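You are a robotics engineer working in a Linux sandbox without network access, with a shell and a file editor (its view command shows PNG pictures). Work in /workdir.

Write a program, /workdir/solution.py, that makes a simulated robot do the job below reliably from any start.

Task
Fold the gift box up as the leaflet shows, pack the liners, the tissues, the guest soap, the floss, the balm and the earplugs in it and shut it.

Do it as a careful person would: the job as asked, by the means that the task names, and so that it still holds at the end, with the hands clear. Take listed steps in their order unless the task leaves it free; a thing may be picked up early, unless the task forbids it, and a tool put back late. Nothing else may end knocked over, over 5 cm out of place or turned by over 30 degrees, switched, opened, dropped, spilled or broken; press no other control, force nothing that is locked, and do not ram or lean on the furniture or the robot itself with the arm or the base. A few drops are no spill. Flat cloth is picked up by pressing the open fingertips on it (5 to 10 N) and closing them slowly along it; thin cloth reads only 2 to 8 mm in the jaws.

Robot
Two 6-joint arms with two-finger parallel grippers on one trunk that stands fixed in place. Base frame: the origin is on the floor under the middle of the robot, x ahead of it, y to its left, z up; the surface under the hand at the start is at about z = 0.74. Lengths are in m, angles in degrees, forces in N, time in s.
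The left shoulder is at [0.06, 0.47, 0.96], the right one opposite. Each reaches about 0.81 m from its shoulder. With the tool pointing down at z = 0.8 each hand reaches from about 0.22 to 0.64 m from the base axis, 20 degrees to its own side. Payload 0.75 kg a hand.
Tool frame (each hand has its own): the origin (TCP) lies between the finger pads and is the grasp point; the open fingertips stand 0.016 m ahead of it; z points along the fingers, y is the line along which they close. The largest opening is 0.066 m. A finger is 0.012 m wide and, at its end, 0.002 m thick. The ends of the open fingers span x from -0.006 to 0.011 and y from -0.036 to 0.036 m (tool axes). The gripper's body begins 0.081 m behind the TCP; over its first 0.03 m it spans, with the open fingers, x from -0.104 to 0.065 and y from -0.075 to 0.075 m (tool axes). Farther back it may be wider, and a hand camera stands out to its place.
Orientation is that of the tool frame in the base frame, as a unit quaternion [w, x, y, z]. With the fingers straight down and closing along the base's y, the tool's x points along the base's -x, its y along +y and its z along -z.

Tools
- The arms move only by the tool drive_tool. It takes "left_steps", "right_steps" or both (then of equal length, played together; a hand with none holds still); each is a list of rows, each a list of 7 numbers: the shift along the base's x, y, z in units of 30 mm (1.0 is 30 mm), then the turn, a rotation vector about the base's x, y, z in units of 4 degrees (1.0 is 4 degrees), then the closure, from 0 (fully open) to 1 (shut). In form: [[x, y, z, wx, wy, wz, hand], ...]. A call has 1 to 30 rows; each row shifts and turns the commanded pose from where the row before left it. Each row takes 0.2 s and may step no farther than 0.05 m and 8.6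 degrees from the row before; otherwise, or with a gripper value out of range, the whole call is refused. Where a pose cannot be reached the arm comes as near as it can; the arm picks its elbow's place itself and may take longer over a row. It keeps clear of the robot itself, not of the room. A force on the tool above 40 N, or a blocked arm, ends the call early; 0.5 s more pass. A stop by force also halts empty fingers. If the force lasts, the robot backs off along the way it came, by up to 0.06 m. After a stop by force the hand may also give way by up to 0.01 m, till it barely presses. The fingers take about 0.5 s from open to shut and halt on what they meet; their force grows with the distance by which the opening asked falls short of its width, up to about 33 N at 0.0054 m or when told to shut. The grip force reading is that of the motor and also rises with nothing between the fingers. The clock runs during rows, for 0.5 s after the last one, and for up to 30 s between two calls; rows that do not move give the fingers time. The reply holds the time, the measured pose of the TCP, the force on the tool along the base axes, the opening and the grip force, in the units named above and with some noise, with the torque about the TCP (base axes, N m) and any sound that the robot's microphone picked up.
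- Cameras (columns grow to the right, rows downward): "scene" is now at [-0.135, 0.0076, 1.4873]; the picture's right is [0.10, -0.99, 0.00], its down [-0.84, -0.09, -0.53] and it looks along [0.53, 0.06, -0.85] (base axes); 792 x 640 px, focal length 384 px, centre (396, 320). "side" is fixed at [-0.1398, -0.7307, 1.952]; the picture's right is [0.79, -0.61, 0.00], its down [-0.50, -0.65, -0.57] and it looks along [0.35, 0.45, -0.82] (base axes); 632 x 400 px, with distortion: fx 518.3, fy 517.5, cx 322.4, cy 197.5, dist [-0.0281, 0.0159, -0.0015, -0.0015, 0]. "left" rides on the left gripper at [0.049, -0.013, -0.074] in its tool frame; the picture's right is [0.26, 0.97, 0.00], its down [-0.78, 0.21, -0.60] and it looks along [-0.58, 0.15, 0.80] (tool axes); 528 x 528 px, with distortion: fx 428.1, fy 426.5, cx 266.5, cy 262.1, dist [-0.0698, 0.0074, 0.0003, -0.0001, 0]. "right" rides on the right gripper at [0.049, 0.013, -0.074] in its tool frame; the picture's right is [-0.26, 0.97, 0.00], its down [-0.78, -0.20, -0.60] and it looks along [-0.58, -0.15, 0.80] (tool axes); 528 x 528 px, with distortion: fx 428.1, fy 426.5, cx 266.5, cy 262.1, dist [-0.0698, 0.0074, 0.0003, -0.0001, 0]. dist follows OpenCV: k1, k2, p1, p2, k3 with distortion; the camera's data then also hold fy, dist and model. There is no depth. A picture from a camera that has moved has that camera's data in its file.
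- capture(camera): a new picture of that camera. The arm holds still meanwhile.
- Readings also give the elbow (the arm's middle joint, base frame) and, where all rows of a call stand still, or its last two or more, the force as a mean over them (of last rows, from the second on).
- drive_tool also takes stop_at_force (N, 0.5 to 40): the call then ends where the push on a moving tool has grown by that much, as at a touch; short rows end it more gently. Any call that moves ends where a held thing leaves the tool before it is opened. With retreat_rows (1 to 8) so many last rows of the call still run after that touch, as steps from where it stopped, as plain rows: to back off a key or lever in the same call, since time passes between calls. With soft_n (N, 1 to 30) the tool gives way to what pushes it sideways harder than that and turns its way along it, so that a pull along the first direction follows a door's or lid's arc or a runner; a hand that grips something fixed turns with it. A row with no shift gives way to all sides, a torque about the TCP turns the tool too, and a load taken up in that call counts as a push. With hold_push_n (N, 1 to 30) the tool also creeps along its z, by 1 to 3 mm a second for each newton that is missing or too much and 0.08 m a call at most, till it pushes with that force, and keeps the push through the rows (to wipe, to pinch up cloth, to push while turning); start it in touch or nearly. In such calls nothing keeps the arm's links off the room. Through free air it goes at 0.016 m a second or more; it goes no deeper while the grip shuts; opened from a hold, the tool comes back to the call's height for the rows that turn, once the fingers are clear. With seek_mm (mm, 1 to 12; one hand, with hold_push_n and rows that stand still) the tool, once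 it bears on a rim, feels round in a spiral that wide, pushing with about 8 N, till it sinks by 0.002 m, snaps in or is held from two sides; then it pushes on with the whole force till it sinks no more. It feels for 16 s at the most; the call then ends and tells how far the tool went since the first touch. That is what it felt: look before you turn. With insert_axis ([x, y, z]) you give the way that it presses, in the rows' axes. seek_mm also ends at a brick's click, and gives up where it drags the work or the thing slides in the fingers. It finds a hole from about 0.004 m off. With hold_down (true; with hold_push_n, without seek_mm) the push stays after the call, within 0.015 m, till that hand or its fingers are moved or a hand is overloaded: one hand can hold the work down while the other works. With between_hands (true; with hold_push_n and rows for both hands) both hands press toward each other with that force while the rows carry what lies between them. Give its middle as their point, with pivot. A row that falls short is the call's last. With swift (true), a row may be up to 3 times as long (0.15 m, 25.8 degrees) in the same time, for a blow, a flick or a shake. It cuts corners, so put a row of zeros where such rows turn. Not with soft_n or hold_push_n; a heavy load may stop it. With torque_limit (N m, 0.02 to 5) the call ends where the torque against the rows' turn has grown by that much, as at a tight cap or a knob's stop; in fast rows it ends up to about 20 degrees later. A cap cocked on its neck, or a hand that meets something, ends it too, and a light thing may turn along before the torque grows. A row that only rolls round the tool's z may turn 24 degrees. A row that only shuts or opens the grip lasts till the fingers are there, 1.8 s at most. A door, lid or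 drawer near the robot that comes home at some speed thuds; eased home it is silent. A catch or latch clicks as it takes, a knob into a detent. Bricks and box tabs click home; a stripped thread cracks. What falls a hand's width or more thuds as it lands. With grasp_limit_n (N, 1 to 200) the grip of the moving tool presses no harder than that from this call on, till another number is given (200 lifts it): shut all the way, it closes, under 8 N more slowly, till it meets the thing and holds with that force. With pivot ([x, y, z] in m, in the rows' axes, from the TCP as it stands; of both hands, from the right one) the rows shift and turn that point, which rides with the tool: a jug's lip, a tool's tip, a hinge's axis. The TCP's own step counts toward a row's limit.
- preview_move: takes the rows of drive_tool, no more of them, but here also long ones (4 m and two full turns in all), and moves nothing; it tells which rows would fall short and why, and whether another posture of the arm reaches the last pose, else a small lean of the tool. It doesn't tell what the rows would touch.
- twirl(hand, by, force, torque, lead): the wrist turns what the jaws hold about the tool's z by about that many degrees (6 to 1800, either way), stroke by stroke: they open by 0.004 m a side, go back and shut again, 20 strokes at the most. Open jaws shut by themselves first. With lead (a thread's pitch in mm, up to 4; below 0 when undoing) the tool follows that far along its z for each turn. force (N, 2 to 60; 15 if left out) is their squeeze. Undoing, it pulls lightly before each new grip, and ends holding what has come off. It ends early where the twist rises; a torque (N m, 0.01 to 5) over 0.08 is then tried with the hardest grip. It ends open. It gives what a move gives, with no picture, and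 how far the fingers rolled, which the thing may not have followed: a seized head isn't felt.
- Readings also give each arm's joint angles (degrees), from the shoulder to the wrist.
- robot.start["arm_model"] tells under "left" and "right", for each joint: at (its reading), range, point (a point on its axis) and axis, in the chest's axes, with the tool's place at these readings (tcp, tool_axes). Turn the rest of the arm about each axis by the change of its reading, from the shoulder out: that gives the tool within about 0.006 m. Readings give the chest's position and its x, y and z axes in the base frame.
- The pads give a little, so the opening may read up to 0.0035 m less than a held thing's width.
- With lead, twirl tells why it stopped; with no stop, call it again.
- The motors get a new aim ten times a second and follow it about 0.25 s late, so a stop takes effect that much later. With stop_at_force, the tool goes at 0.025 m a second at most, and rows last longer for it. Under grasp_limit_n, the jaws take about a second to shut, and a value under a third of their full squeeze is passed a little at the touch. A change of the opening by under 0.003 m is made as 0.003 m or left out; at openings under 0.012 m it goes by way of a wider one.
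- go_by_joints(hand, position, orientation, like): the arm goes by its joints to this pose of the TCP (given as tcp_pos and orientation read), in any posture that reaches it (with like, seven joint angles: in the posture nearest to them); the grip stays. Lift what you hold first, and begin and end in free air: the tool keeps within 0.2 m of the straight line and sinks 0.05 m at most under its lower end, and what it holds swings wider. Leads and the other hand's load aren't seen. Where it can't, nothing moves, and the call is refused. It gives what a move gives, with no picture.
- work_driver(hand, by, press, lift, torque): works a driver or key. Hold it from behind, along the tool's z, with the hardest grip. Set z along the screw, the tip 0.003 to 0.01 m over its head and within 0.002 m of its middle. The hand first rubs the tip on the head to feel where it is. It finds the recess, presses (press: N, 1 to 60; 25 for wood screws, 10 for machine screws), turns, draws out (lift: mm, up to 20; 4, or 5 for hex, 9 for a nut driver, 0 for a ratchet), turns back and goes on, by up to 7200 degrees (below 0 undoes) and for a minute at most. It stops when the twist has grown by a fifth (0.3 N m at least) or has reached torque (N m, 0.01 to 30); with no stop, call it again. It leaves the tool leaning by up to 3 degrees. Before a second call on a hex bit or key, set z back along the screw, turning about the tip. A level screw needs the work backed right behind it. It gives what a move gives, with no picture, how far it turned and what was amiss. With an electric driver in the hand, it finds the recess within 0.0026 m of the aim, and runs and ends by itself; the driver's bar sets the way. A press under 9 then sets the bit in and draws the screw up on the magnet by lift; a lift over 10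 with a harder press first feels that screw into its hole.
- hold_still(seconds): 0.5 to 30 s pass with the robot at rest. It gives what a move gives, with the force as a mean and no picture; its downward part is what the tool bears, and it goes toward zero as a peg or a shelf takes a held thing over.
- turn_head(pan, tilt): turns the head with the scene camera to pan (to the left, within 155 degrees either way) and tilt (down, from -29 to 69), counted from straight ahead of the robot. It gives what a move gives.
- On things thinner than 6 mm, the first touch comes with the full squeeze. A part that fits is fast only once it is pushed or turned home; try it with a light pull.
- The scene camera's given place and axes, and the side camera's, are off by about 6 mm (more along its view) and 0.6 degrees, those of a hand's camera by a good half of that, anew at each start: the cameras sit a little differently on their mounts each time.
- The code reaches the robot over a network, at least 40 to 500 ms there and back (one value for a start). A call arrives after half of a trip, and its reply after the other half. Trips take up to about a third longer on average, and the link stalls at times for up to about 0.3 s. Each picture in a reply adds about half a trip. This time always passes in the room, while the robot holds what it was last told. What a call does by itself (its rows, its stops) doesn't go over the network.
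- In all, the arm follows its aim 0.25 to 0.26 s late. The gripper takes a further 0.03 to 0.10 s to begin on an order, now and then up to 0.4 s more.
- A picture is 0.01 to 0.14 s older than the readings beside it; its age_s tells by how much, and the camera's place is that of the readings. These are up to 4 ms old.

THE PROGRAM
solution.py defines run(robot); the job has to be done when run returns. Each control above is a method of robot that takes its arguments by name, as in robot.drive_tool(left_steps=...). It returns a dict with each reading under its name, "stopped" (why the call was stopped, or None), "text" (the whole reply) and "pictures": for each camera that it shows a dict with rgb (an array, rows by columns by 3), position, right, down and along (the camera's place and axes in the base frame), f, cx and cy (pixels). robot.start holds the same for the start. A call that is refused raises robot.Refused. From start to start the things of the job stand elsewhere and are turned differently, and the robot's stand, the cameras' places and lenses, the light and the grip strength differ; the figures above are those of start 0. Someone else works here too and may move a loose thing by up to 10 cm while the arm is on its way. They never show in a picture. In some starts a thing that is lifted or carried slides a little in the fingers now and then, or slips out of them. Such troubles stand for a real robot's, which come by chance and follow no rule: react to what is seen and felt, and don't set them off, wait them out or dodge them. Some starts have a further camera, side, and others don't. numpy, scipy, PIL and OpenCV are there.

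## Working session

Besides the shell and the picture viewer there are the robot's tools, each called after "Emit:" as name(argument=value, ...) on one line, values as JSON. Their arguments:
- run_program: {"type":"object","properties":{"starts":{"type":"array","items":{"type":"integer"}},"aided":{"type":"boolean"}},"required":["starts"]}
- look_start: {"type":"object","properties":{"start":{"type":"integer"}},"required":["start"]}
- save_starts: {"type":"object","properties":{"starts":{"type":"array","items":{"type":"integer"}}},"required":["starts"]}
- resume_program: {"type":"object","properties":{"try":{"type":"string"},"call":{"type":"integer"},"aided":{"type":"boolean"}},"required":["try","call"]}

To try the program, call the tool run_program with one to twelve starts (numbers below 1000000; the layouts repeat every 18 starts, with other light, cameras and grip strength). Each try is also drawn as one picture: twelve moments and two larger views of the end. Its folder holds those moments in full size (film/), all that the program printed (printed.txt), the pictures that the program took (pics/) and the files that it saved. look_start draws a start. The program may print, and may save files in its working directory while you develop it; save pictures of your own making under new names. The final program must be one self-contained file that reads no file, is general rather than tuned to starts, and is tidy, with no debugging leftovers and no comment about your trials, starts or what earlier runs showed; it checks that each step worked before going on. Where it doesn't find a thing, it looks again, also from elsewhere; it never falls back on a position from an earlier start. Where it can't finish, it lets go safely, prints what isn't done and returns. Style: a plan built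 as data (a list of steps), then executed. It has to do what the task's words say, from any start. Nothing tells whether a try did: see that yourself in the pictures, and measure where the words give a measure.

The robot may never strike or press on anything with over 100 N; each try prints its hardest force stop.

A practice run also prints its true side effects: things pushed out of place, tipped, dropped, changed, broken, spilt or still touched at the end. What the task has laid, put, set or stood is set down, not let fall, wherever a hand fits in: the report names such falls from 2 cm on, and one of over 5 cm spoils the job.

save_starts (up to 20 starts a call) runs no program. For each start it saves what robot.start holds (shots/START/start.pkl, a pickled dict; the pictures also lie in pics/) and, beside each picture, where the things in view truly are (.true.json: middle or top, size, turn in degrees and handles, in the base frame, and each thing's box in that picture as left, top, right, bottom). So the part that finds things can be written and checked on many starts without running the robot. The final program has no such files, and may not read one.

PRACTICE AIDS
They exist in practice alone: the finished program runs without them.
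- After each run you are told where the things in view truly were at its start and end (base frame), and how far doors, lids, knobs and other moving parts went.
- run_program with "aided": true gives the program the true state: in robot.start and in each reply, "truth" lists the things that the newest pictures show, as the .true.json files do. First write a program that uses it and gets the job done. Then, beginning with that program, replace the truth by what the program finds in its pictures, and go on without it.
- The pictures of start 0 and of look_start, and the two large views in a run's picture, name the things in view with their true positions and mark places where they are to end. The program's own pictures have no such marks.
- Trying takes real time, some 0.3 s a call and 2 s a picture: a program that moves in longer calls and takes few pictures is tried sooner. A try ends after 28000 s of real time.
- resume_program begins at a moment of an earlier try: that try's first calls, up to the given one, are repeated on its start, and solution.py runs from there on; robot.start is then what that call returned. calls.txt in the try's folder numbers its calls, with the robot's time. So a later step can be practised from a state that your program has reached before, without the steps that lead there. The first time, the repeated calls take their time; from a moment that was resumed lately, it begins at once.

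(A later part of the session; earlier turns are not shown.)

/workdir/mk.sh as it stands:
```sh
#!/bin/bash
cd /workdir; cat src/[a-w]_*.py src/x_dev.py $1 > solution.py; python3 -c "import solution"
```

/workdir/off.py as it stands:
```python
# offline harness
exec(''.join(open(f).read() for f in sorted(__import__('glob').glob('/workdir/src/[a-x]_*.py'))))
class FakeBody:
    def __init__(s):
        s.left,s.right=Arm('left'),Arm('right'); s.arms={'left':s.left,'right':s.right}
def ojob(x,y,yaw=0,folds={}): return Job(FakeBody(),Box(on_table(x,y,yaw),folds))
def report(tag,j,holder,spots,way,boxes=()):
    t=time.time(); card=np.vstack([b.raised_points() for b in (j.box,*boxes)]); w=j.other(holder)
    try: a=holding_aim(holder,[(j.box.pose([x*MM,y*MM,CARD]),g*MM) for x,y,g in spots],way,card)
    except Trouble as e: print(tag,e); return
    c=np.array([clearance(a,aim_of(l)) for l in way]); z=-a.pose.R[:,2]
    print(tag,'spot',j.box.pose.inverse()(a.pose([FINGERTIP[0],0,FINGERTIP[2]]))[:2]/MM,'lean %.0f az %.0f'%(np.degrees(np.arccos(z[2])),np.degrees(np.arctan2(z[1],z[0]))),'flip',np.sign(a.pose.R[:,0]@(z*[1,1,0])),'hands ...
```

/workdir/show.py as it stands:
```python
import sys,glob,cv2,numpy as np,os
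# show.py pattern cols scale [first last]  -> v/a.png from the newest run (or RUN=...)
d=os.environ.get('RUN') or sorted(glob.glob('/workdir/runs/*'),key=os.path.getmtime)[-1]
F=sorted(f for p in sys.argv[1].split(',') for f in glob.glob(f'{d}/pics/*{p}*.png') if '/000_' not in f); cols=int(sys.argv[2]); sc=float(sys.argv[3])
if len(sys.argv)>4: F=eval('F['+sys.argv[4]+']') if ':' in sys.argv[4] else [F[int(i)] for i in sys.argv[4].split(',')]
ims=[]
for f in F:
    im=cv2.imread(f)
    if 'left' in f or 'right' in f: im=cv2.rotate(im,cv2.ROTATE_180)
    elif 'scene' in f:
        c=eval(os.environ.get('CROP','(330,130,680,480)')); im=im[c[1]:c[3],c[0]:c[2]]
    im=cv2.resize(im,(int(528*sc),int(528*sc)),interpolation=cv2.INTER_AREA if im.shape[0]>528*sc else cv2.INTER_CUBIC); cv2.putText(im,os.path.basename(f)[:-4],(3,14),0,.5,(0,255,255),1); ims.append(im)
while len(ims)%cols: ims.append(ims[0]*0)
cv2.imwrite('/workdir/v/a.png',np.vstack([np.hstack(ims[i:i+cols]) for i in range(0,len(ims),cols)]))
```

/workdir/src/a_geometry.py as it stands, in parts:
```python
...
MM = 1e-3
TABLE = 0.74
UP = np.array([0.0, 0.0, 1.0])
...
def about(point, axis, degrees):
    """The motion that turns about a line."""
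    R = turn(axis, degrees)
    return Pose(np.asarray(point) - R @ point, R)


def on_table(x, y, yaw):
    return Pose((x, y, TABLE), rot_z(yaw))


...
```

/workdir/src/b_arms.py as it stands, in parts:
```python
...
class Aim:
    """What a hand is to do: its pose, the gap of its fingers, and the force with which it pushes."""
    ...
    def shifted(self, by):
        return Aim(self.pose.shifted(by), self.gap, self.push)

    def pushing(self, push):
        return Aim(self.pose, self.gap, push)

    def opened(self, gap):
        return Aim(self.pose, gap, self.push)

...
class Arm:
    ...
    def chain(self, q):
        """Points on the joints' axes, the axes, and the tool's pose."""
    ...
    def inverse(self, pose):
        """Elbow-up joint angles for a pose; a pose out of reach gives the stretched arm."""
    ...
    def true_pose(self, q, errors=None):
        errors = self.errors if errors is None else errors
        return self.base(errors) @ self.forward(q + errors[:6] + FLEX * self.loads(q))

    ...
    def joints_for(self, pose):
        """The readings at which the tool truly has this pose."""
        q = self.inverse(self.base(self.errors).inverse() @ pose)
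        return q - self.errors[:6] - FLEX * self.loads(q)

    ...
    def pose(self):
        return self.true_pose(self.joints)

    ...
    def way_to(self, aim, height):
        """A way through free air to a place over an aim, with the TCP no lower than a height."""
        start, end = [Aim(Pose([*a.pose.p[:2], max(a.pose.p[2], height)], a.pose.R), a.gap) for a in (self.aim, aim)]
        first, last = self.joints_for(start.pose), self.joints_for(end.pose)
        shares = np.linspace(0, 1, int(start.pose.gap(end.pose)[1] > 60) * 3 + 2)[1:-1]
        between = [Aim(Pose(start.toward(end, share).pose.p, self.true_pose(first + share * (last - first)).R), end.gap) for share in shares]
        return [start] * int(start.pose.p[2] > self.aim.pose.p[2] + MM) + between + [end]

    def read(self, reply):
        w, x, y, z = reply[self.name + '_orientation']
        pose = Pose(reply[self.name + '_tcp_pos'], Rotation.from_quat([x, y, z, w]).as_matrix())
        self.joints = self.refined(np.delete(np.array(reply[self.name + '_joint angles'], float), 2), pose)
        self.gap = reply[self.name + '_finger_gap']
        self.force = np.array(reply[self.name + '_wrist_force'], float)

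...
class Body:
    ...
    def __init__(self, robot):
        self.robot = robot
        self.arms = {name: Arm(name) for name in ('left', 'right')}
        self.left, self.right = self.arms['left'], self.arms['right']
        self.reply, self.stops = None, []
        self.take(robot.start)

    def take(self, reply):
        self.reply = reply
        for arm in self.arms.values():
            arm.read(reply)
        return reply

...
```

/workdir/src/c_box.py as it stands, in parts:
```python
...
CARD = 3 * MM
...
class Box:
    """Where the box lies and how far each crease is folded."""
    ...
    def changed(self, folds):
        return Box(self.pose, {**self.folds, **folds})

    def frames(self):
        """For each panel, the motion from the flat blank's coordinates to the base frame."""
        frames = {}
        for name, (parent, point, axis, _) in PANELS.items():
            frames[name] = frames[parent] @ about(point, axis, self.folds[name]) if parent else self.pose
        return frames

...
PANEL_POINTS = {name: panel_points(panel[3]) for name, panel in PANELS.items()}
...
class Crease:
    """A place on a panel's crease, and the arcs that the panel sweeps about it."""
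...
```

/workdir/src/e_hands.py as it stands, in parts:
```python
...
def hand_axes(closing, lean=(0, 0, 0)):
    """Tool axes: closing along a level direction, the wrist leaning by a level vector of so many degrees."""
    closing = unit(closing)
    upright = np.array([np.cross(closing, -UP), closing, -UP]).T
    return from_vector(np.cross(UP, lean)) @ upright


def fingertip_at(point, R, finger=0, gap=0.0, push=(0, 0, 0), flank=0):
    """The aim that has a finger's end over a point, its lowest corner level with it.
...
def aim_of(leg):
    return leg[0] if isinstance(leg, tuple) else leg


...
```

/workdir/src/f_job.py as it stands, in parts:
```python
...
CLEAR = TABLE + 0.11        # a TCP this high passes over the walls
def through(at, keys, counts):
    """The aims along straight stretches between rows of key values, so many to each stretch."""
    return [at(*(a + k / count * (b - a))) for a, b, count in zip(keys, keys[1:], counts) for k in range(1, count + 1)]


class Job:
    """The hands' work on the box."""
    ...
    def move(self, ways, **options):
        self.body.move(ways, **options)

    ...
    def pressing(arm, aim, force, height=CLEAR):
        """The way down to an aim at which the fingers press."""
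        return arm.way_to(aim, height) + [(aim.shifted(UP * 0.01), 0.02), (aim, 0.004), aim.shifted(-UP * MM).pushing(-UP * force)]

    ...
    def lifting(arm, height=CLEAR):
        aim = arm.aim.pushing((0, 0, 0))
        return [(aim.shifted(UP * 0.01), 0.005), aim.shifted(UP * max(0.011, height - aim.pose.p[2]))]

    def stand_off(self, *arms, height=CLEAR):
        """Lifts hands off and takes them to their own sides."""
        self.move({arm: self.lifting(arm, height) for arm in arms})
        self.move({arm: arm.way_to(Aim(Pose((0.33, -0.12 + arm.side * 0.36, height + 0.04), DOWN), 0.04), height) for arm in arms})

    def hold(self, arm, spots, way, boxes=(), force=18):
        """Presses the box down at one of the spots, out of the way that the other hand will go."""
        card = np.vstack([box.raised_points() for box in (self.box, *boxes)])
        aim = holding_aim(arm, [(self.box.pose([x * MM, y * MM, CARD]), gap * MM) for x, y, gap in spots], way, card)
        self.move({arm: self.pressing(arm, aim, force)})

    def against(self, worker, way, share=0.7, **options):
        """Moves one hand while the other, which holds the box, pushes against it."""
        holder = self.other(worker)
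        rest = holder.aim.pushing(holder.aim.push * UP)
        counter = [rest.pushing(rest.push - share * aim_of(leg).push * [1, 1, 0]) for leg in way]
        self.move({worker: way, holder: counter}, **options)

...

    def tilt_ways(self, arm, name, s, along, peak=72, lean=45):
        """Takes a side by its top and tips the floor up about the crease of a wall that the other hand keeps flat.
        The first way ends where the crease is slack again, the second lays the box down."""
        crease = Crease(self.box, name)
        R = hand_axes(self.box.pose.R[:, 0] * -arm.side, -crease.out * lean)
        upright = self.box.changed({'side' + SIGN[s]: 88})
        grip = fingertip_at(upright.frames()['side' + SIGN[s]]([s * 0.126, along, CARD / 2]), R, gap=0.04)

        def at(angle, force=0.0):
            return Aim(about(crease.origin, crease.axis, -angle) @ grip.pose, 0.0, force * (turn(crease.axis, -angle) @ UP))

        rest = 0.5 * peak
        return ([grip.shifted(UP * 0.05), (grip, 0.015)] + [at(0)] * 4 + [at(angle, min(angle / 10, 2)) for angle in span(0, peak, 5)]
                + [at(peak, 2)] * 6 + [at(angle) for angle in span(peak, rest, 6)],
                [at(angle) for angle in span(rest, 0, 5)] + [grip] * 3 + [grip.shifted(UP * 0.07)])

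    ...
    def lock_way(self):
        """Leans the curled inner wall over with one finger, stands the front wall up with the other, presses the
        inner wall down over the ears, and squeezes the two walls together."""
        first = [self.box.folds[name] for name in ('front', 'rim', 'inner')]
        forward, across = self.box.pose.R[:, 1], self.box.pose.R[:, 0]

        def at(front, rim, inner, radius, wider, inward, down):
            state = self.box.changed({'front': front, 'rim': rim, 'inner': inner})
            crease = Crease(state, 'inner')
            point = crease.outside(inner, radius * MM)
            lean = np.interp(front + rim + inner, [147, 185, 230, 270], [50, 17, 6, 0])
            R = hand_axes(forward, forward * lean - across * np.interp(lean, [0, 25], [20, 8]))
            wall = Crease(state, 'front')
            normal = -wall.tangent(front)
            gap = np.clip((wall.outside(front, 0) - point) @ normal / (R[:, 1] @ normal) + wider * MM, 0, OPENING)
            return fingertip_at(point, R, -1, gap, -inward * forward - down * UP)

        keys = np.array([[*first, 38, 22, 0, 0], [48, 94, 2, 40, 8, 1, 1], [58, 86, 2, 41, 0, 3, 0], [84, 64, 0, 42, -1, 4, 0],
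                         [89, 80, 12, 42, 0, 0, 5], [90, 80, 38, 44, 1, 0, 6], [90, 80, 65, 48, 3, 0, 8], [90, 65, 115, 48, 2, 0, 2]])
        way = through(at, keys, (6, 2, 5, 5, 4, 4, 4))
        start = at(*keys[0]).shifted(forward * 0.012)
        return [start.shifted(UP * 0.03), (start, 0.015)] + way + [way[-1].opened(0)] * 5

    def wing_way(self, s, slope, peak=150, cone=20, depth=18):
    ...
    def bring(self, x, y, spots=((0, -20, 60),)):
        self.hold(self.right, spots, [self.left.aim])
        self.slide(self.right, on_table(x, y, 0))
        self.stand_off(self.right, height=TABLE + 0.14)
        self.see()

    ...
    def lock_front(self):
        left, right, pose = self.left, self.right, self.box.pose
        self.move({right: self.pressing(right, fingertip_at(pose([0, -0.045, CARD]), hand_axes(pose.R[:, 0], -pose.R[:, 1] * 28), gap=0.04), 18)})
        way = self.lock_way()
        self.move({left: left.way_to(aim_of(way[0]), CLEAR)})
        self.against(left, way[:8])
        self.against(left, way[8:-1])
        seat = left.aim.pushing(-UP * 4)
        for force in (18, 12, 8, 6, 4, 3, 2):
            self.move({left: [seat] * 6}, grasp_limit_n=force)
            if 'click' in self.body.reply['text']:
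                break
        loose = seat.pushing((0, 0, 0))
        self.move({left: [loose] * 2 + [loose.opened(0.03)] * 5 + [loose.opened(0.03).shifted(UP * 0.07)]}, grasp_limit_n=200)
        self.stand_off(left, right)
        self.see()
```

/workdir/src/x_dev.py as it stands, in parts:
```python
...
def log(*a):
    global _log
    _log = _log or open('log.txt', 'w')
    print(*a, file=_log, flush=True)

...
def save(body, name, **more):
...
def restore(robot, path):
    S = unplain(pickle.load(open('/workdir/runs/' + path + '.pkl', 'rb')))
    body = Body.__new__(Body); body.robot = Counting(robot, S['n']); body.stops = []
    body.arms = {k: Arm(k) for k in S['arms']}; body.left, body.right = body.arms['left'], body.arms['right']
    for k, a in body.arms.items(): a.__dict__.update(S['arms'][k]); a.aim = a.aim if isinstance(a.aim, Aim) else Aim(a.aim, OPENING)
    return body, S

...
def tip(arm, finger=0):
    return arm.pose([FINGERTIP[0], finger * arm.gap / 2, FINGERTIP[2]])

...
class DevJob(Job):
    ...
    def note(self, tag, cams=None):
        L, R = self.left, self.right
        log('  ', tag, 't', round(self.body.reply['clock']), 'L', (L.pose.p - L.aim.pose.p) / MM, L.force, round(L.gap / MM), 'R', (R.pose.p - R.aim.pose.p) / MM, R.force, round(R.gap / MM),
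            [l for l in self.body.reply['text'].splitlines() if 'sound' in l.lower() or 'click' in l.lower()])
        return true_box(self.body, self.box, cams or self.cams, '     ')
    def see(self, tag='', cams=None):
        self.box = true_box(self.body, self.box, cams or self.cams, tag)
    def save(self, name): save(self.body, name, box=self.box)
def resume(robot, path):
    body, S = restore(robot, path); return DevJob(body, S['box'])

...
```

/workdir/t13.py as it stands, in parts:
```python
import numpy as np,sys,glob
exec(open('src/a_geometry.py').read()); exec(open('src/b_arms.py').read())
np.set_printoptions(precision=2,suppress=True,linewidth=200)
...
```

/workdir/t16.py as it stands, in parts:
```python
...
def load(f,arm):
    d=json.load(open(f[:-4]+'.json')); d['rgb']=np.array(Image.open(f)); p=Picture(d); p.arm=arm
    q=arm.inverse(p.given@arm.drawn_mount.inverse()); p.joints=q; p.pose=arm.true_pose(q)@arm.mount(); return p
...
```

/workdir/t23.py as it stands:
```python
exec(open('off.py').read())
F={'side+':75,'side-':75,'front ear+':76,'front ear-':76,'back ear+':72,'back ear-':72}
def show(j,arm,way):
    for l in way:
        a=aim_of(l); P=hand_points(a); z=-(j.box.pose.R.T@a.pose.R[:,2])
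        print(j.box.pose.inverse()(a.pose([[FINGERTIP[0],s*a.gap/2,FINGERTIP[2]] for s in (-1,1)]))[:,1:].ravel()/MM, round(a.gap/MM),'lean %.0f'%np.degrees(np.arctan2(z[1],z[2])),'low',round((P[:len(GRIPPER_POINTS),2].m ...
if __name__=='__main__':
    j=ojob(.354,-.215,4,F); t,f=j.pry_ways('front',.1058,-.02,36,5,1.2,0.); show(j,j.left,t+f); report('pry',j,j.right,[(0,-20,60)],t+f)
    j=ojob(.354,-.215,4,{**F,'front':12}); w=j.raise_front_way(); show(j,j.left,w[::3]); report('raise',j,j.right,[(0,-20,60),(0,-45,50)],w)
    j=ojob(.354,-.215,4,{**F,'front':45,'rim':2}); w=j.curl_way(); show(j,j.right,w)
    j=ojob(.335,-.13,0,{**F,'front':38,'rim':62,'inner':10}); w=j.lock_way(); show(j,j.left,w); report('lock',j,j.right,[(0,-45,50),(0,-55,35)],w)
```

View /workdir/v/a.png

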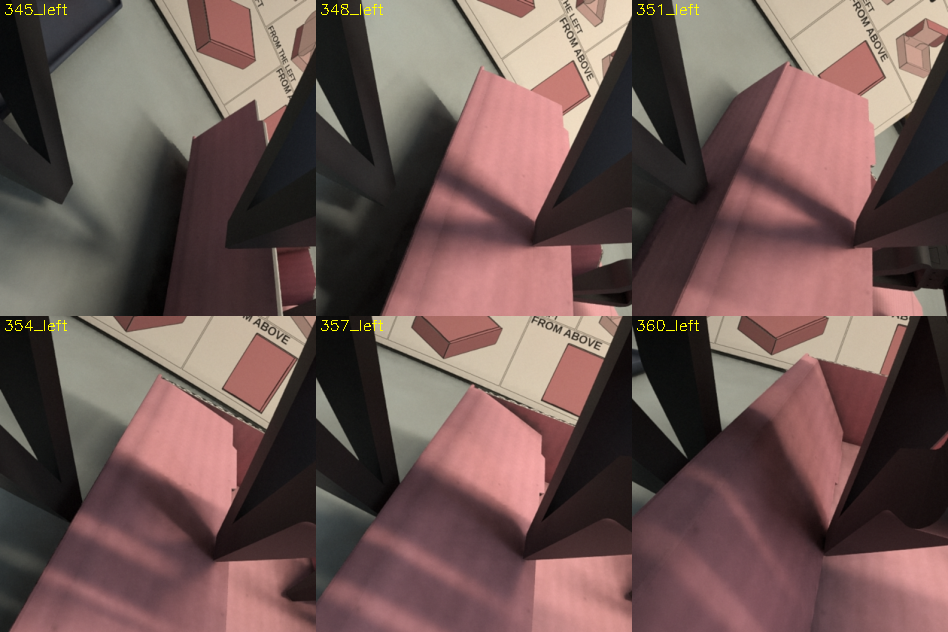

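```bash
cd /workdir; cat > exp.py <<'E'
def run(robot):
    j=resume(robot,'067_start16/C'); L,R=j.left,j.right
    j.cams=('scene',); j.see('begin')
    for q1 in (47,20):
      for q2 in (45,54,58,62,66):
        q=np.array([q1,q2,37,-18,60,100.]); p=R.true_pose(q)
        j.move({R:[Aim(p,.04)]*3}); log(q,p.p,R.joints,R.force)
    j.stand_off(R)
    a,b=Job(j.body,Box(on_table(.354,-.21,0),j.box.folds)).tilt_ways(R,'front',1,-.01)
    for k in (5,12,17,19,21):
        j.move({R:[a[k].shifted(UP*.03*(k<17)).shifted(UP*.03*(k<12)).opened(.04)]*3}); log(k,R.joints,R.force)
    j.see('x',('scene','side'))
E
./mk.sh exp.py
```

```text
(no output)
```

Emit:
resume_program(try="067_start16", call=292, aided=true)

```text
start 16: the program ran to its end; ended at 928 s after 20 calls; force stops 0; side effects: none; picture: runs/069_start16/film.png
truly, at the start (base frame, m): gift box middle [0.339, -0.138, 0.741], turned -178.0 degrees; liners middle [0.446, 0.136, 0.757], turned -178.0 degrees; gift box inside top [0.339, -0.139, 0.743], turned -178.0 degrees; tissues middle [0.365, 0.212, 0.757], turned -174.0 degrees; guest soap middle [0.444, 0.214, 0.754], turned 178.0 degrees; floss middle [0.29, 0.132, 0.752], turned 87.0 degrees; balm middle [0.368, 0.134, 0.753], turned 102.0 degrees; earplugs middle [0.288, 0.21, 0.756], turned -176.0 degrees; gift box front wall middle [0.336, -0.036, 0.741], turned to -0.0 degrees (shut 90.0, open 0.0); gift box wall top middle [0.336, -0.008, 0.741], turned to -0.0 degrees (shut 90.0, open 0.0); gift box inner wall middle [0.335, 0.02, 0.741], turned to -0.0 degrees (shut 90.0, open 0.0); gift box left front ear middle [0.463, -0.032, 0.741], turned to -0.0 degrees (shut 90.0, open 0.0); goods tray middle [0.367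, 0.173, 0.746], turned 92.0 degrees; gift box right front ear middle [0.21, -0.039, 0.741], turned to -0.0 degrees (shut 90.0, open 0.0); gift box left side middle [0.466, -0.134, 0.741], turned to 0.0 degrees (shut 90.0, open 0.0); gift box right side middle [0.213, -0.141, 0.741], turned to 0.0 degrees (shut 90.0, open 0.0)
truly, at the end (base frame, m): gift box middle [0.339, -0.137, 0.741], turned -178.0 degrees; liners middle [0.446, 0.136, 0.757], turned -178.0 degrees; gift box inside top [0.339, -0.139, 0.743], turned -178.0 degrees; tissues middle [0.365, 0.212, 0.757], turned -174.0 degrees; guest soap middle [0.444, 0.214, 0.754], turned 178.0 degrees; floss middle [0.29, 0.132, 0.752], turned 87.0 degrees; balm middle [0.368, 0.134, 0.753], turned 102.0 degrees; earplugs middle [0.288, 0.21, 0.756], turned -176.0 degrees; gift box left side middle [0.441, -0.133, 0.767], turned to 87.6 degrees (shut 90.0, open 0.0); gift box left front ear middle [0.409, -0.059, 0.768], turned to 85.2 degrees (shut 90.0, open 0.0); gift box left back ear middle [0.416, -0.21, 0.768], turned to 85.4 degrees (shut 90.0, open 0.0); goods tray middle [0.367, 0.173, 0.746], turned 92.0 degrees; gift box front wall middle [0.335, -0.037, 0.75], turned to 20.8 degrees (shut 90.0, open 0.0); gift box inner wall middle [0.334, -0.006, 0.79], turned to 1.0 degrees (shut 90.0, open 0.0); gift box back wall middle [0.342, -0.239, 0.741], turned to 0.0 degrees (shut 90.0, open 0.0); gift box wall top middle [0.334, -0.013, 0.763], turned to 55.1 degrees (shut 90.0, open 0.0)
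truly, parts that move: gift box front wall turns from 90 (shut) to 0 (open) degrees: -0 at the start, -0 to 20.8 on the way, 20.8 at the end; gift box wall top turns from 90 (shut) to 0 (open) degrees: -0 at the start, -0 to 55.1 on the way, 55.1 at the end; gift box inner wall turns from 90 (shut) to 0 (open) degrees: -0 at the start, -0 to 1 on the way, 1 at the end; gift box left front ear turns from 90 (shut) to 0 (open) degrees: -0 at the start, -0 to 85.2 on the way, 85.2 at the end; gift box right front ear turns from 90 (shut) to 0 (open) degrees: -0 at the start, -0 to 84.1 on the way, 84.1 at the end; gift box left side turns from 90 (shut) to 0 (open) degrees: 0 at the start, 0 to 87.6 on the way, 87.6 at the end; gift box right side turns from 90 (shut) to 0 (open) degrees: 0 at the start, 0 to 0 on the way, 0 at the end; gift box lid flap turns from 90 (shut) to 0 (open) degrees: -0.2 at the start, -0.2 to -0.2 on the way, -0.2 at the end
```

```bash
cd /workdir; ./lg
```

```text
begin call 293 box [ 338.6 -137. ] 2.0 tilt 0 {'inner': 1.0, 'rim': 55.1}
[ 47.  45.  37. -18.  60. 100.] [ 0.6 -0.   1. ] [ 46.9  45.4  35.7 -18.   60.9  99.5] [-16.  -17.4  -6.9]
[ 47.  54.  37. -18.  60. 100.] [ 0.6 -0.   0.9] [ 47.1  53.4  37.1 -18.   60.4  99.9] [-8.1 -7.8  0.4]
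[ 47.  58.  37. -18.  60. 100.] [ 0.6 -0.   0.9] [ 47.1  58.   36.1 -17.9  60.8  99.5] [-16.3 -16.6   0.5]
[ 47.  62.  37. -18.  60. 100.] [ 0.5 -0.   0.8] [ 47.1  61.7  36.8 -17.9  60.7  99.9] [-16.1 -17.5   0.8]
[ 47.  66.  37. -18.  60. 100.] [ 0.5 -0.   0.8] [ 47.1  65.4  37.1 -18.   60.3  99.6] [-7.1 -7.7  2.4]
[ 20.  45.  37. -18.  60. 100.] [ 0.7 -0.3  1. ] [ 19.8  45.6  35.2 -17.6  61.3  99.4] [2.9 1.7 3.6]
[ 20.  54.  37. -18.  60. 100.] [ 0.7 -0.3  0.9] [ 19.8  54.1  36.1 -18.   60.9  99.9] [-21.9  -8.8  -3.2]
[ 20.  58.  37. -18.  60. 100.] [ 0.7 -0.3  0.9] [ 19.7  57.9  36.3 -17.8  60.6  99.9] [-14.   -4.4   0.5]
[ 20.  62.  37. -18.  60. 100.] [ 0.7 -0.3  0.8] [ 19.7  62.   35.7 -17.7  61.1  99.6] [-21.6  -9.2   1.9]
[ 20.  66.  37. -18.  60. 100.] [ 0.7 -0.3  0.8] [ 19.7  65.   37.1 -17.9  60.4  99.5] [-5.3 -3.3  4.1]
5 [ 12.5  27.5 107.7  62.1  50.1  56.5] [-9.7 -2.7  3.7]
12 [ 27.   26.1  94.5  19.5  51.1 102.8] [-10.9  -5.9   0.2]
17 [ 39.4  38.1  73.3  -5.2  71.8 127.2] [-10.9 -10.2  -0.3]
19 [ 43.5  45.8  59.9 -11.5  85.  131.4] [-12.8 -13.6  -0.6]
21 [ 46.9  56.6  41.3 -17.  100.1 131.7] [-15.4 -17.2   0.3]
x call 312 box [ 338.7 -137. ] 2.1 tilt 0 {'side+': 87.6, 'front ear+': 85.2, 'back ear+': 85.4, 'front': 20.8, 'inner': 1.0, 'rim': 55.1}
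```

```bash
cd /workdir; sed -n 270,281p runs/067_start16/calls.txt; grep -l "leant" runs/*/log.txt runs/*/printed.txt; python3 - <<'E'
import pickle,numpy as np
np.set_printoptions(precision=1,suppress=True,linewidth=200)
W=pickle.load(open('runs/067_start16/wr.pkl','rb'))
for i,w in enumerate(W[26:36]): print(i+26,w['left'][0],w['right'][0],w['right'][3],w['right'][1])
E
ls runs/067_start16/film
```

```text
270 816.4 s capture
271 823.3 s drive_tool
272 827.7 s drive_tool
273 831.6 s drive_tool
274 838.5 s drive_tool
275 840.8 s drive_tool
276 843.0 s drive_tool
277 849.6 s drive_tool
278 851.5 s drive_tool
279 855.3 s drive_tool
280 855.5 s capture
281 860.2 s drive_tool
runs/067_start16/log.txt
26 [ 45.9  44.1  68.8  39.1  40.5 -57.4] [ 59.4  17.4 108.2   1.3  52.9 145.3] [ 59.5  15.7 107.6   1.4  52.5 145.3] [ 0.6 -0.6 -7.7]
27 [ 38.    7.4 115.    6.4  57.   39. ] [ -3.3  -7.2 132.5   1.8  53.1  -7.5] [ -3.8  -6.7 132.1   1.9  52.6  -8. ] [-8.3  0.6 -1.2]
28 [  63.6   56.9   58.8   -4.5   40.4 -156.6] [ -3.6  -7.  132.1   1.6  53.3  -7.5] [ -3.8  -6.7 132.1   1.9  52.6  -8. ] [-3.4  1.5  1.1]
29 [  63.6   57.    58.7   -4.5   40.4 -156.6] [ 12.4  26.5 107.2  60.8  51.5  57.6] [ 12.7  26.9 106.3  61.7  51.1  57.4] [-9.5 -3.1  3. ]
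30 [  63.5   57.    58.5   -4.6   40.7 -156.3] [ 31.4  30.9  90.1  10.4  53.3 111.8] [ 30.9  28.7  90.4  11.2  52.1 111. ] [10.6  8.3 -4.5]
31 [  63.2   47.6   58.3   -2.3   50.1 -159.3] [ 31.   30.6  90.5  11.   52.8 111.3] [ 30.9  28.7  90.4  11.2  52.1 111. ] [ 9.4  6.2 -4.2]
32 [ 37.8   7.4 114.8   6.5  57.3  38.9] [ 30.9  30.2  90.8  11.   52.6 111.4] [ 30.9  28.7  90.4  11.2  52.1 111. ] [ 6.   4.2 -3.8]
33 [ 37.8   7.4 114.9   6.6  57.4  39. ] [ 12.4  26.5 106.9  60.4  51.5  58.5] [ 12.4  24.7 106.4  61.3  51.6  57.3] [-1.9 -0.1 -6. ]
34 [ 37.7   7.2 115.    6.6  57.5  39.1] [ 61.   59.3  36.6 -12.6 106.   53.6] [ 61.2  59.7  35.  -13.1 106.4  53.4] [-11.1 -19.6  -0.8]
35 [ 37.7   7.  115.2   6.7  57.5  39. ] [49.  24.2 97.  14.1 46.4 35.6] [49.  22.7 96.  14.6 46.2 35.2] [-1.1 -1.3 -6.5]
00_640s.png
01_640s.png
02_676s.png
03_720s.png
04_721s.png
05_760s.png
06_802s.png
07_816s.png
08_855s.png
09_890s.png
10_931s.png
11_946s.png
```

```bash
cd /workdir; cat > exp.py <<'E'
def run(robot):
    j=resume(robot,'067_start16/ears'); L,R=j.left,j.right
    j.cams=('scene',)
    up, down = j.tilt_ways(R, 'front', 1, -0.01)
    crease = Crease(j.box, 'front')
    boxes = [Box(about(crease.origin, crease.axis, -angle) @ j.box.pose, {**j.box.folds, 'front': angle}) for angle in (25, 50, 72)]
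    j.hold(L, [(0, 106, 24)], up, boxes); j.move({R:R.way_to(aim_of(up[0]),CLEAR)})
    for a,b in ((0,6),(6,12),(12,17),(17,20),(20,24),(24,40)):
        j.against(R,up[a:b],grasp_limit_n=200); j.note('%d'%b,('side','scene')); log(R.joints)
    j.stand_off(L); j.move({R:down}); j.see(); j.save('tilt')
E
./mk.sh exp.py
```

```text
(no output)
```

Emit:
resume_program(try="067_start16", call=270, aided=true)

```text
start 16: the program ran to its end; ended at 861 s after 26 calls; force stops 0; side effects: none; picture: runs/070_start16/film.png
truly, at the start (base frame, m): gift box middle [0.339, -0.138, 0.741], turned -178.0 degrees; liners middle [0.446, 0.136, 0.757], turned -178.0 degrees; gift box inside top [0.339, -0.139, 0.743], turned -178.0 degrees; tissues middle [0.365, 0.212, 0.757], turned -174.0 degrees; guest soap middle [0.444, 0.214, 0.754], turned 178.0 degrees; floss middle [0.29, 0.132, 0.752], turned 87.0 degrees; balm middle [0.368, 0.134, 0.753], turned 102.0 degrees; earplugs middle [0.288, 0.21, 0.756], turned -176.0 degrees; gift box front wall middle [0.336, -0.036, 0.741], turned to -0.0 degrees (shut 90.0, open 0.0); gift box wall top middle [0.336, -0.008, 0.741], turned to -0.0 degrees (shut 90.0, open 0.0); gift box inner wall middle [0.335, 0.02, 0.741], turned to -0.0 degrees (shut 90.0, open 0.0); gift box left front ear middle [0.463, -0.032, 0.741], turned to -0.0 degrees (shut 90.0, open 0.0); goods tray middle [0.367, 0.173, 0.746], turned 92.0 degrees; gift box right front ear middle [0.21, -0.039, 0.741], turned to -0.0 degrees (shut 90.0, open 0.0); gift box left side middle [0.466, -0.134, 0.741], turned to 0.0 degrees (shut 90.0, open 0.0); gift box right side middle [0.213, -0.141, 0.741], turned to 0.0 degrees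 (shut 90.0, open 0.0)
truly, at the end (base frame, m): gift box middle [0.357, -0.209, 0.741], turned -178.0 degrees; liners middle [0.446, 0.136, 0.757], turned -178.0 degrees; gift box inside top [0.357, -0.211, 0.743], turned -178.0 degrees; tissues middle [0.365, 0.212, 0.757], turned -174.0 degrees; guest soap middle [0.444, 0.214, 0.754], turned 178.0 degrees; floss middle [0.29, 0.132, 0.752], turned 87.0 degrees; balm middle [0.368, 0.134, 0.753], turned 102.0 degrees; earplugs middle [0.288, 0.21, 0.756], turned -176.0 degrees; gift box left side middle [0.459, -0.206, 0.767], turned to 88.2 degrees (shut 90.0, open 0.0); gift box left back ear middle [0.433, -0.282, 0.767], turned to 85.9 degrees (shut 90.0, open 0.0); gift box left front ear middle [0.428, -0.131, 0.767], turned to 85.3 degrees (shut 90.0, open 0.0); goods tray middle [0.367, 0.173, 0.746], turned 92.0 degrees; gift box back wall middle [0.36, -0.311, 0.742], turned to 0.1 degrees (shut 90.0, open 0.0); gift box front wall middle [0.355, -0.111, 0.754], turned to 30.5 degrees (shut 90.0, open 0.0); gift box wall top middle [0.354, -0.086, 0.769], turned to 0.5 degrees (shut 90.0, open 0.0); gift box left lid wing middle [0.479, -0.407, 0.742], turned to 0.3 degrees (shut 90.0, open 0.0)
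truly, parts that move: gift box front wall turns from 90 (shut) to 0 (open) degrees: -0 at the start, -0.2 to 67.3 on the way, 30.5 at the end; gift box wall top turns from 90 (shut) to 0 (open) degrees: -0 at the start, -0.4 to 0.6 on the way, 0.5 at the end; gift box inner wall turns from 90 (shut) to 0 (open) degrees: -0 at the start, -0 to 0.5 on the way, 0 at the end; gift box left front ear turns from 90 (shut) to 0 (open) degrees: -0 at the start, -10.3 to 112.7 on the way, 85.3 at the end; gift box right front ear turns from 90 (shut) to 0 (open) degrees: -0 at the start, -11.6 to 129.8 on the way, 84.2 at the end; gift box left side turns from 90 (shut) to 0 (open) degrees: 0 at the start, 0 to 90 on the way, 88.2 at the end; gift box right side turns from 90 (shut) to 0 (open) degrees: 0 at the start, 0 to 85.9 on the way, 73.7 at the end; gift box lid flap turns from 90 (shut) to 0 (open) degrees: 0.2 at the start, 0.1 to 0.2 on the way, 0.1 at the end
```

```bash
cd /workdir; ./lg;  CROP='(300,20,792,512)' python3 show.py side,scene 3 0.8 -7,-5,-3,-6,-4,-2
```

```text
   6 t 834 L [-1.9 -2.2 -1. ] [-1.2  1.6 19.4] 24 R [-1.7  1.7  5.6] [-12.8  -3.6   9.6] 2 []
      call 276 box [ 354.7 -209.6] 0.8 tilt 0 {'side+': 87.9, 'back ear+': 85.9, 'front ear-': 85.6, 'front ear+': 85.9}
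[ 12.7  36.2 107.1  67.9  47.2  46.6]
   12 t 836 L [-2.  -2.2 -0.9] [-7.1 11.8 19.9] 24 R [-2.7  2.1  3.8] [-0.7  1.9 -9.5] 2 []
      call 279 box [ 354.8 -203.9] 1.0 tilt 22 {'front': 22.1, 'side+': 89.6, 'back ear+': 85.9, 'front ear-': 85.1, 'front ear+': 85.5, 'back': -1.6}
[24.8 29.3 98.9 28.8 44.5 92.6]
   17 t 839 L [-2.  -2.5 -0.9] [-2.5  4.8 18.1] 24 R [-3.4  3.1  4.1] [-12.   -9.1  -0.3] 2 []
      call 282 box [ 354.1 -187. ] 0.8 tilt 46 {'front': 46.0, 'rim': 0.6, 'side+': 89.4, 'back ear+': 85.9, 'front ear-': 84.5, 'front ear+': 86.3, 'back': -1.6}
[ 37.5  35.6  78.9  -0.8  65.5 123.8]
   20 t 840 L [-2.  -2.5 -0.9] [-2.8  5.  18.6] 24 R [-4.   3.4  3.6] [-11.1  -9.4  -2.7] 2 []
      call 285 box [ 353.8 -172. ] 0.5 tilt 60 {'front': 59.7, 'rim': 0.6, 'side+': 90.0, 'back ear+': 85.9, 'front ear-': 84.3, 'front ear+': 87.9, 'side-': 73.7}
[ 43.8  46.   60.2 -10.7  84.3 131. ]
   #286 drive_tool: the right upper arm leant on something, up to 17 N
   24 t 842 L [-1.9 -2.3 -0.9] [-5.6 13.8 17.9] 24 R [-3.5  1.4  3.7] [-16.9 -18.   -1.8] 2 []
      call 288 box [ 353.8 -163. ] 0.6 tilt 67 {'front': 67.3, 'rim': 0.6, 'side+': 89.9, 'back ear+': 85.9, 'front ear-': 84.2, 'front ear+': 88.3, 'side-': 73.7}
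[ 47.2  56.8  41.6 -17.   99.8 131.6]
   40 t 845 L [-1.5 -2.5 -1.5] [ 1.6 -5.6 21.4] 24 R [-2.4 -0.9  2. ] [ 9.8  7.3 -2.5] 2 []
      call 291 box [ 354.6 -198.4] 0.8 tilt 31 {'front': 31.2, 'rim': 0.6, 'side+': 89.1, 'back ear+': 85.9, 'front ear-': 84.2, 'front ear+': 85.3, 'back': -1.7, 'side-': 73.7}
[ 31.2  31.   90.2  10.5  53.3 111.6]
 call 296 box [ 357.2 -209. ] 1.5 tilt 0 {'side+': 88.2, 'back ear+': 85.9, 'front ear+': 85.3, 'front': 30.5}
saved tilt at call 296
```

View /workdir/v/a.png

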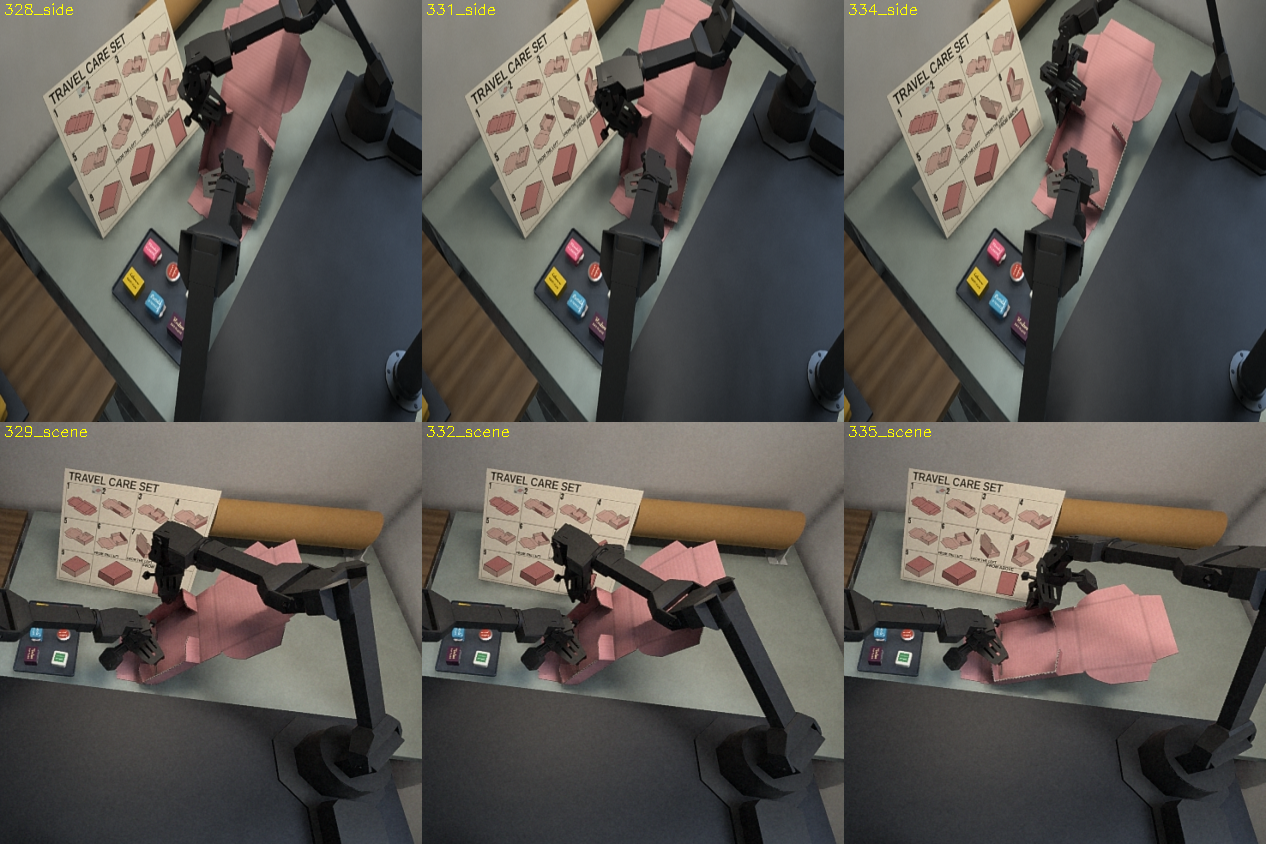

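```bash
cd /workdir; cat > t26.py <<'E'
exec(open('t23.py').read().split("if __name__")[0])
for x,y in ((.354,-.21),(.37,-.21),(.354,-.23),(.37,-.23),(.354,-.19),(.34,-.21)):
  j=ojob(x,y,0,{'side+':80,'side-':80}); R=j.right; out=[]
  for peak in (56,60,63,66,69,72):
    a,b=j.tilt_ways(R,'front',1,-.01,peak); top=max(a[2:],key=lambda u:aim_of(u).pose.p[1]); P=R.chain(R.joints_for(top.pose))[0]
    links=np.vstack([np.linspace(P[1],P[2],30),np.linspace(P[2],P[3],30)])
    c=Crease(j.box,'front'); B=Box(about(c.origin,c.axis,-(peak-4))@j.box.pose,{'front':peak-4}); fr=B.frames()
    pts=np.vstack([fr[n](PANEL_POINTS[n]) for n in ('lid','flap','wing-','wing+')])
    out.append(round(cKDTree(pts).query(links)[0].min()/MM))
  print(x,y,out)
E
python3 t26.py
```

```text
0.354 -0.21 [93, 73, 57, 41, 25, 6]
0.37 -0.21 [91, 73, 57, 38, 15, 4]
0.354 -0.23 [94, 81, 69, 54, 39, 23]
0.37 -0.23 [95, 79, 66, 52, 35, 13]
0.354 -0.19 [84, 62, 44, 28, 6, 3]
0.34 -0.21 [92, 73, 57, 41, 26, 12]
```

```bash
cd /workdir; python3 - <<'E'
s=open('src/f_job.py').read()
s=s.replace("def tilt_ways(self, arm, name, s, along, peak=72, lean=45):","def tilt_ways(self, arm, name, s, along, peak=64, lean=45):")
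s=s.replace("for angle in (25, 50, 72)]","for angle in (25, 50, 64)]")
s=s.replace("""[90, 80, 38, 44, 1, 0, 6], [90, 80, 65, 48, 3, 0, 8], [90, 65, 115, 48, 2, 0, 2]])
        way = through(at, keys, (6, 2, 5, 5, 4, 4, 4))
        start = at(*keys[0]).shifted(forward * 0.012)
        return [start.shifted(UP * 0.03), (start, 0.015)] + way + [way[-1].opened(0)] * 5
""","""[90, 82, 38, 43, 1, 0, 6], [90, 85, 60, 44, 2, 0, 7]])
        start = at(*keys[0]).shifted(forward * 0.012)
        return [start.shifted(UP * 0.03), (start, 0.015)] + through(at, keys, (6, 2, 5, 5, 4, 4))

    def pinch_way(self):
        \"\"\"Reaches down to the floor astride the front wall and the inner wall, and squeezes them together.\"\"\"
        R = hand_axes(self.box.pose.R[:, 1], -self.box.pose.R[:, 0] * 20)

        def at(gap, down):
            return fingertip_at(self.box.pose([0, 0.079 - gap / 2, CARD + MM]), R, gap=gap, push=-UP * down)

        return [at(0.036, 7)] * 3 + [at(gap, 3) for gap in (0.028, 0.02, 0.012)] + [at(0.011, 2).opened(0)] * 3
""")
s=s.replace("""        self.against(left, way[8:-1])
""","""        self.against(left, way[8:] + self.pinch_way())
        self.note('pinched')
""")
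s=s.replace("""            if 'click' in self.body.reply['text']:""","""            self.note(str(force))
            if 'click' in self.body.stops + [self.body.reply['text']] or self.body.clicks:""")
open('src/f_job.py','w').write(s)
s=open('src/b_arms.py').read()
s=s.replace("""        self.reply = reply
        for arm""","""        self.reply = reply
        self.clicks += reply.get('text', '').count('click')
        for arm""").replace("self.reply, self.stops = None, []","self.reply, self.stops, self.clicks = None, [], 0")
open('src/b_arms.py','w').write(s)
s=open('src/x_dev.py').read()
s=s.replace("body.stops = []","body.stops = []; body.clicks = 0")
open('src/x_dev.py','w').write(s)
s=open('src/f_job.py').read()
s=s.replace("if 'click' in self.body.stops + [self.body.reply['text']] or self.body.clicks:","if self.body.clicks:")
open('src/f_job.py','w').write(s)
E
cat > exp.py <<'E'
def run(robot):
    j=resume(robot,'067_start16/C'); L,R=j.left,j.right
    j.cams=('scene',); j.see('begin'); j.box=j.box.changed({'front':20.8})
    j.lock_front(); j.save('locked')
    j.bring(.385,-.135); j.save('D')
E
./mk.sh exp.py
```

```text
(no output)
```

Emit:
resume_program(try="067_start16", call=292, aided=true)

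```text
start 16: the program ran to its end; ended at 948 s after 30 calls; force stops 0; side effects: none; picture: runs/071_start16/film.png
truly, at the start (base frame, m): gift box middle [0.339, -0.138, 0.741], turned -178.0 degrees; liners middle [0.446, 0.136, 0.757], turned -178.0 degrees; gift box inside top [0.339, -0.139, 0.743], turned -178.0 degrees; tissues middle [0.365, 0.212, 0.757], turned -174.0 degrees; guest soap middle [0.444, 0.214, 0.754], turned 178.0 degrees; floss middle [0.29, 0.132, 0.752], turned 87.0 degrees; balm middle [0.368, 0.134, 0.753], turned 102.0 degrees; earplugs middle [0.288, 0.21, 0.756], turned -176.0 degrees; gift box front wall middle [0.336, -0.036, 0.741], turned to -0.0 degrees (shut 90.0, open 0.0); gift box wall top middle [0.336, -0.008, 0.741], turned to -0.0 degrees (shut 90.0, open 0.0); gift box inner wall middle [0.335, 0.02, 0.741], turned to -0.0 degrees (shut 90.0, open 0.0); gift box left front ear middle [0.463, -0.032, 0.741], turned to -0.0 degrees (shut 90.0, open 0.0); goods tray middle [0.367, 0.173, 0.746], turned 92.0 degrees; gift box right front ear middle [0.21, -0.039, 0.741], turned to -0.0 degrees (shut 90.0, open 0.0); gift box left side middle [0.466, -0.134, 0.741], turned to 0.0 degrees (shut 90.0, open 0.0); gift box right side middle [0.213, -0.141, 0.741], turned to 0.0 degrees (shut 90.0, open 0.0)
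truly, at the end (base frame, m): gift box middle [0.379, -0.134, 0.741], turned -179.0 degrees; liners middle [0.446, 0.136, 0.757], turned -178.0 degrees; gift box inside top [0.379, -0.135, 0.743], turned -179.0 degrees; tissues middle [0.365, 0.212, 0.757], turned -174.0 degrees; guest soap middle [0.444, 0.214, 0.754], turned 178.0 degrees; floss middle [0.29, 0.132, 0.752], turned 87.0 degrees; balm middle [0.368, 0.134, 0.753], turned 102.0 degrees; earplugs middle [0.288, 0.21, 0.756], turned -176.0 degrees; goods tray middle [0.367, 0.173, 0.746], turned 92.0 degrees; gift box lid flap middle [0.384, -0.424, 0.742], turned to -0.2 degrees (shut 90.0, open 0.0); gift box lid middle [0.383, -0.332, 0.742], turned to 0.0 degrees (shut 90.0, open 0.0); gift box right lid wing middle [0.267, -0.337, 0.742], turned to 0.4 degrees (shut 90.0, open 0.0); gift box left lid wing middle [0.499, -0.333, 0.742], turned to 0.3 degrees (shut 90.0, open 0.0); gift box back wall middle [0.381, -0.235, 0.741], turned to -0.0 degrees (shut 90.0, open 0.0); gift box right back ear middle [0.306, -0.215, 0.766], turned to 74.8 degrees (shut 90.0, open 0.0); gift box wall top middle [0.378, -0.06, 0.792], turned to 78.1 degrees (shut 90.0, open 0.0)
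truly, parts that move: gift box front wall turns from 90 (shut) to 0 (open) degrees: -0 at the start, -0 to 90 on the way, 89.6 at the end; gift box wall top turns from 90 (shut) to 0 (open) degrees: -0 at the start, -0 to 87.7 on the way, 78.1 at the end; gift box inner wall turns from 90 (shut) to 0 (open) degrees: -0 at the start, -0 to 109.5 on the way, 100.9 at the end; gift box left front ear turns from 90 (shut) to 0 (open) degrees: -0 at the start, -0 to 89.6 on the way, 89.6 at the end; gift box right front ear turns from 90 (shut) to 0 (open) degrees: -0 at the start, -0 to 89.6 on the way, 89.6 at the end; gift box left side turns from 90 (shut) to 0 (open) degrees: 0 at the start, 0 to 89.9 on the way, 89.9 at the end; gift box right side turns from 90 (shut) to 0 (open) degrees: 0 at the start, 0 to 90.1 on the way, 90 at the end; gift box lid flap turns from 90 (shut) to 0 (open) degrees: -0.2 at the start, -0.2 to -0.2 on the way, -0.2 at the end
```

```bash
cd /workdir; ./lg
```

```text
begin call 293 box [ 338.6 -137. ] 2.0 tilt 0 {'inner': 1.0, 'rim': 55.1}
   pinched t 909 L [-1.   1.5 -0.2] [  7.  -17.   -4.4] 8 R [ 0.7 -3.3  0.6] [-2.9 -2.5 15.6] 40 []
      call 298 box [ 339.9 -137.2] 1.8 tilt 0 {'front': 90.0, 'inner': 109.5, 'rim': 70.6, 'front ear-': 89.6, 'back ear+': 85.4, 'front ear+': 89.6, 'back ear-': 74.8}
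   18 t 911 L [-1.1  1.7 -0.2] [-2.   3.7 -4.9] 8 R [ 0.7 -3.2  0.6] [-2.9 -2.  16.8] 40 []
      call 300 box [ 339.9 -137.3] 1.8 tilt 0 {'front': 89.9, 'inner': 109.3, 'rim': 70.9, 'front ear-': 89.6, 'back ear+': 85.4, 'front ear+': 89.6, 'back ear-': 74.8}
   12 t 913 L [-1.1  1.7  0. ] [  4.8 -10.1  -5.3] 9 R [ 0.7 -3.1  0.7] [-2.6 -2.1 16.9] 40 []
      call 302 box [ 339.9 -137.3] 1.8 tilt 0 {'front': 89.9, 'inner': 109.2, 'rim': 70.9, 'front ear-': 89.6, 'back ear+': 85.4, 'front ear+': 89.6, 'back ear-': 74.8}
   8 t 915 L [-1.1  1.8  0. ] [ 3.4 -9.6 -4.9] 9 R [ 0.8 -3.   0.6] [-2.  -2.2 15.3] 40 []
      call 304 box [ 339.9 -137.3] 1.8 tilt 0 {'front': 89.9, 'inner': 109.2, 'rim': 70.9, 'front ear-': 89.6, 'back ear+': 85.4, 'front ear+': 89.6, 'back ear-': 74.8}
   6 t 917 L [-1.1  1.8  0.1] [ 3.9 -8.2 -3.7] 9 R [ 0.8 -2.9  0.6] [-1.5 -2.8 15.8] 40 []
      call 306 box [ 340.1 -137.3] 1.7 tilt 0 {'front': 89.9, 'inner': 109.1, 'rim': 71.0, 'front ear-': 89.6, 'back ear+': 85.4, 'front ear+': 89.6, 'back ear-': 74.8}
   4 t 919 L [-1.   1.8  0.2] [ 3.8 -8.3 -3.7] 9 R [ 0.8 -2.9  0.6] [-2.5 -1.9 15.7] 40 []
      call 308 box [ 340.3 -137.3] 1.9 tilt 0 {'front': 89.9, 'inner': 108.7, 'rim': 71.4, 'front ear-': 89.6, 'back ear+': 85.4, 'front ear+': 89.6, 'back ear-': 74.8}
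   3 t 921 L [-1.   1.9  0.2] [ 2.5 -7.9 -5.9] 9 R [ 0.8 -2.9  0.7] [-2.  -1.9 15.5] 40 []
      call 310 box [ 340.3 -137.3] 1.9 tilt 0 {'front': 89.9, 'inner': 108.3, 'rim': 71.8, 'front ear-': 89.6, 'back ear+': 85.4, 'front ear+': 89.6, 'back ear-': 74.8}
   2 t 924 L [-1.3  1.8  0.3] [ 2.8 -7.2 -5.4] 9 R [ 0.8 -2.8  0.7] [-1.8 -2.6 17. ] 40 []
      call 312 box [ 340.3 -137.3] 1.9 tilt 0 {'front': 89.9, 'inner': 107.9, 'rim': 72.2, 'front ear-': 89.6, 'back ear+': 85.4, 'front ear+': 89.6, 'back ear-': 74.8}
 call 316 box [ 339.9 -137.7] 1.8 tilt 0 {'back ear-': 74.8, 'back ear+': 85.4}
saved locked at call 316
 call 322 box [ 379.4 -133.7] 0.9 tilt 0 {'back ear-': 74.8, 'rim': 78.1}
saved D at call 322
```

```bash
cd /workdir; cat > exp.py <<'E'
def run(robot):
    j=resume(robot,'071_start16/locked'); L,R=j.left,j.right
    j.cams=('scene',); j.see('begin'); P=j.box.pose
    a=fingertip_at(P([0,.072,.055]),hand_axes(P.R[:,0],P.R[:,1]*20),gap=.02)
    j.move({L:j.pressing(L,a,3)}); j.note('3'); log(P.inverse()(tip(L))/MM)
    for N in (8,14,20):
        j.move({L:[L.aim.pushing(-UP*N)]*4}); j.note(str(N)); log(P.inverse()(tip(L))/MM)
    j.move({L:j.lifting(L,TABLE+.08)}); j.note('off')
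E
./mk.sh exp.py
```

```text
(no output)
```

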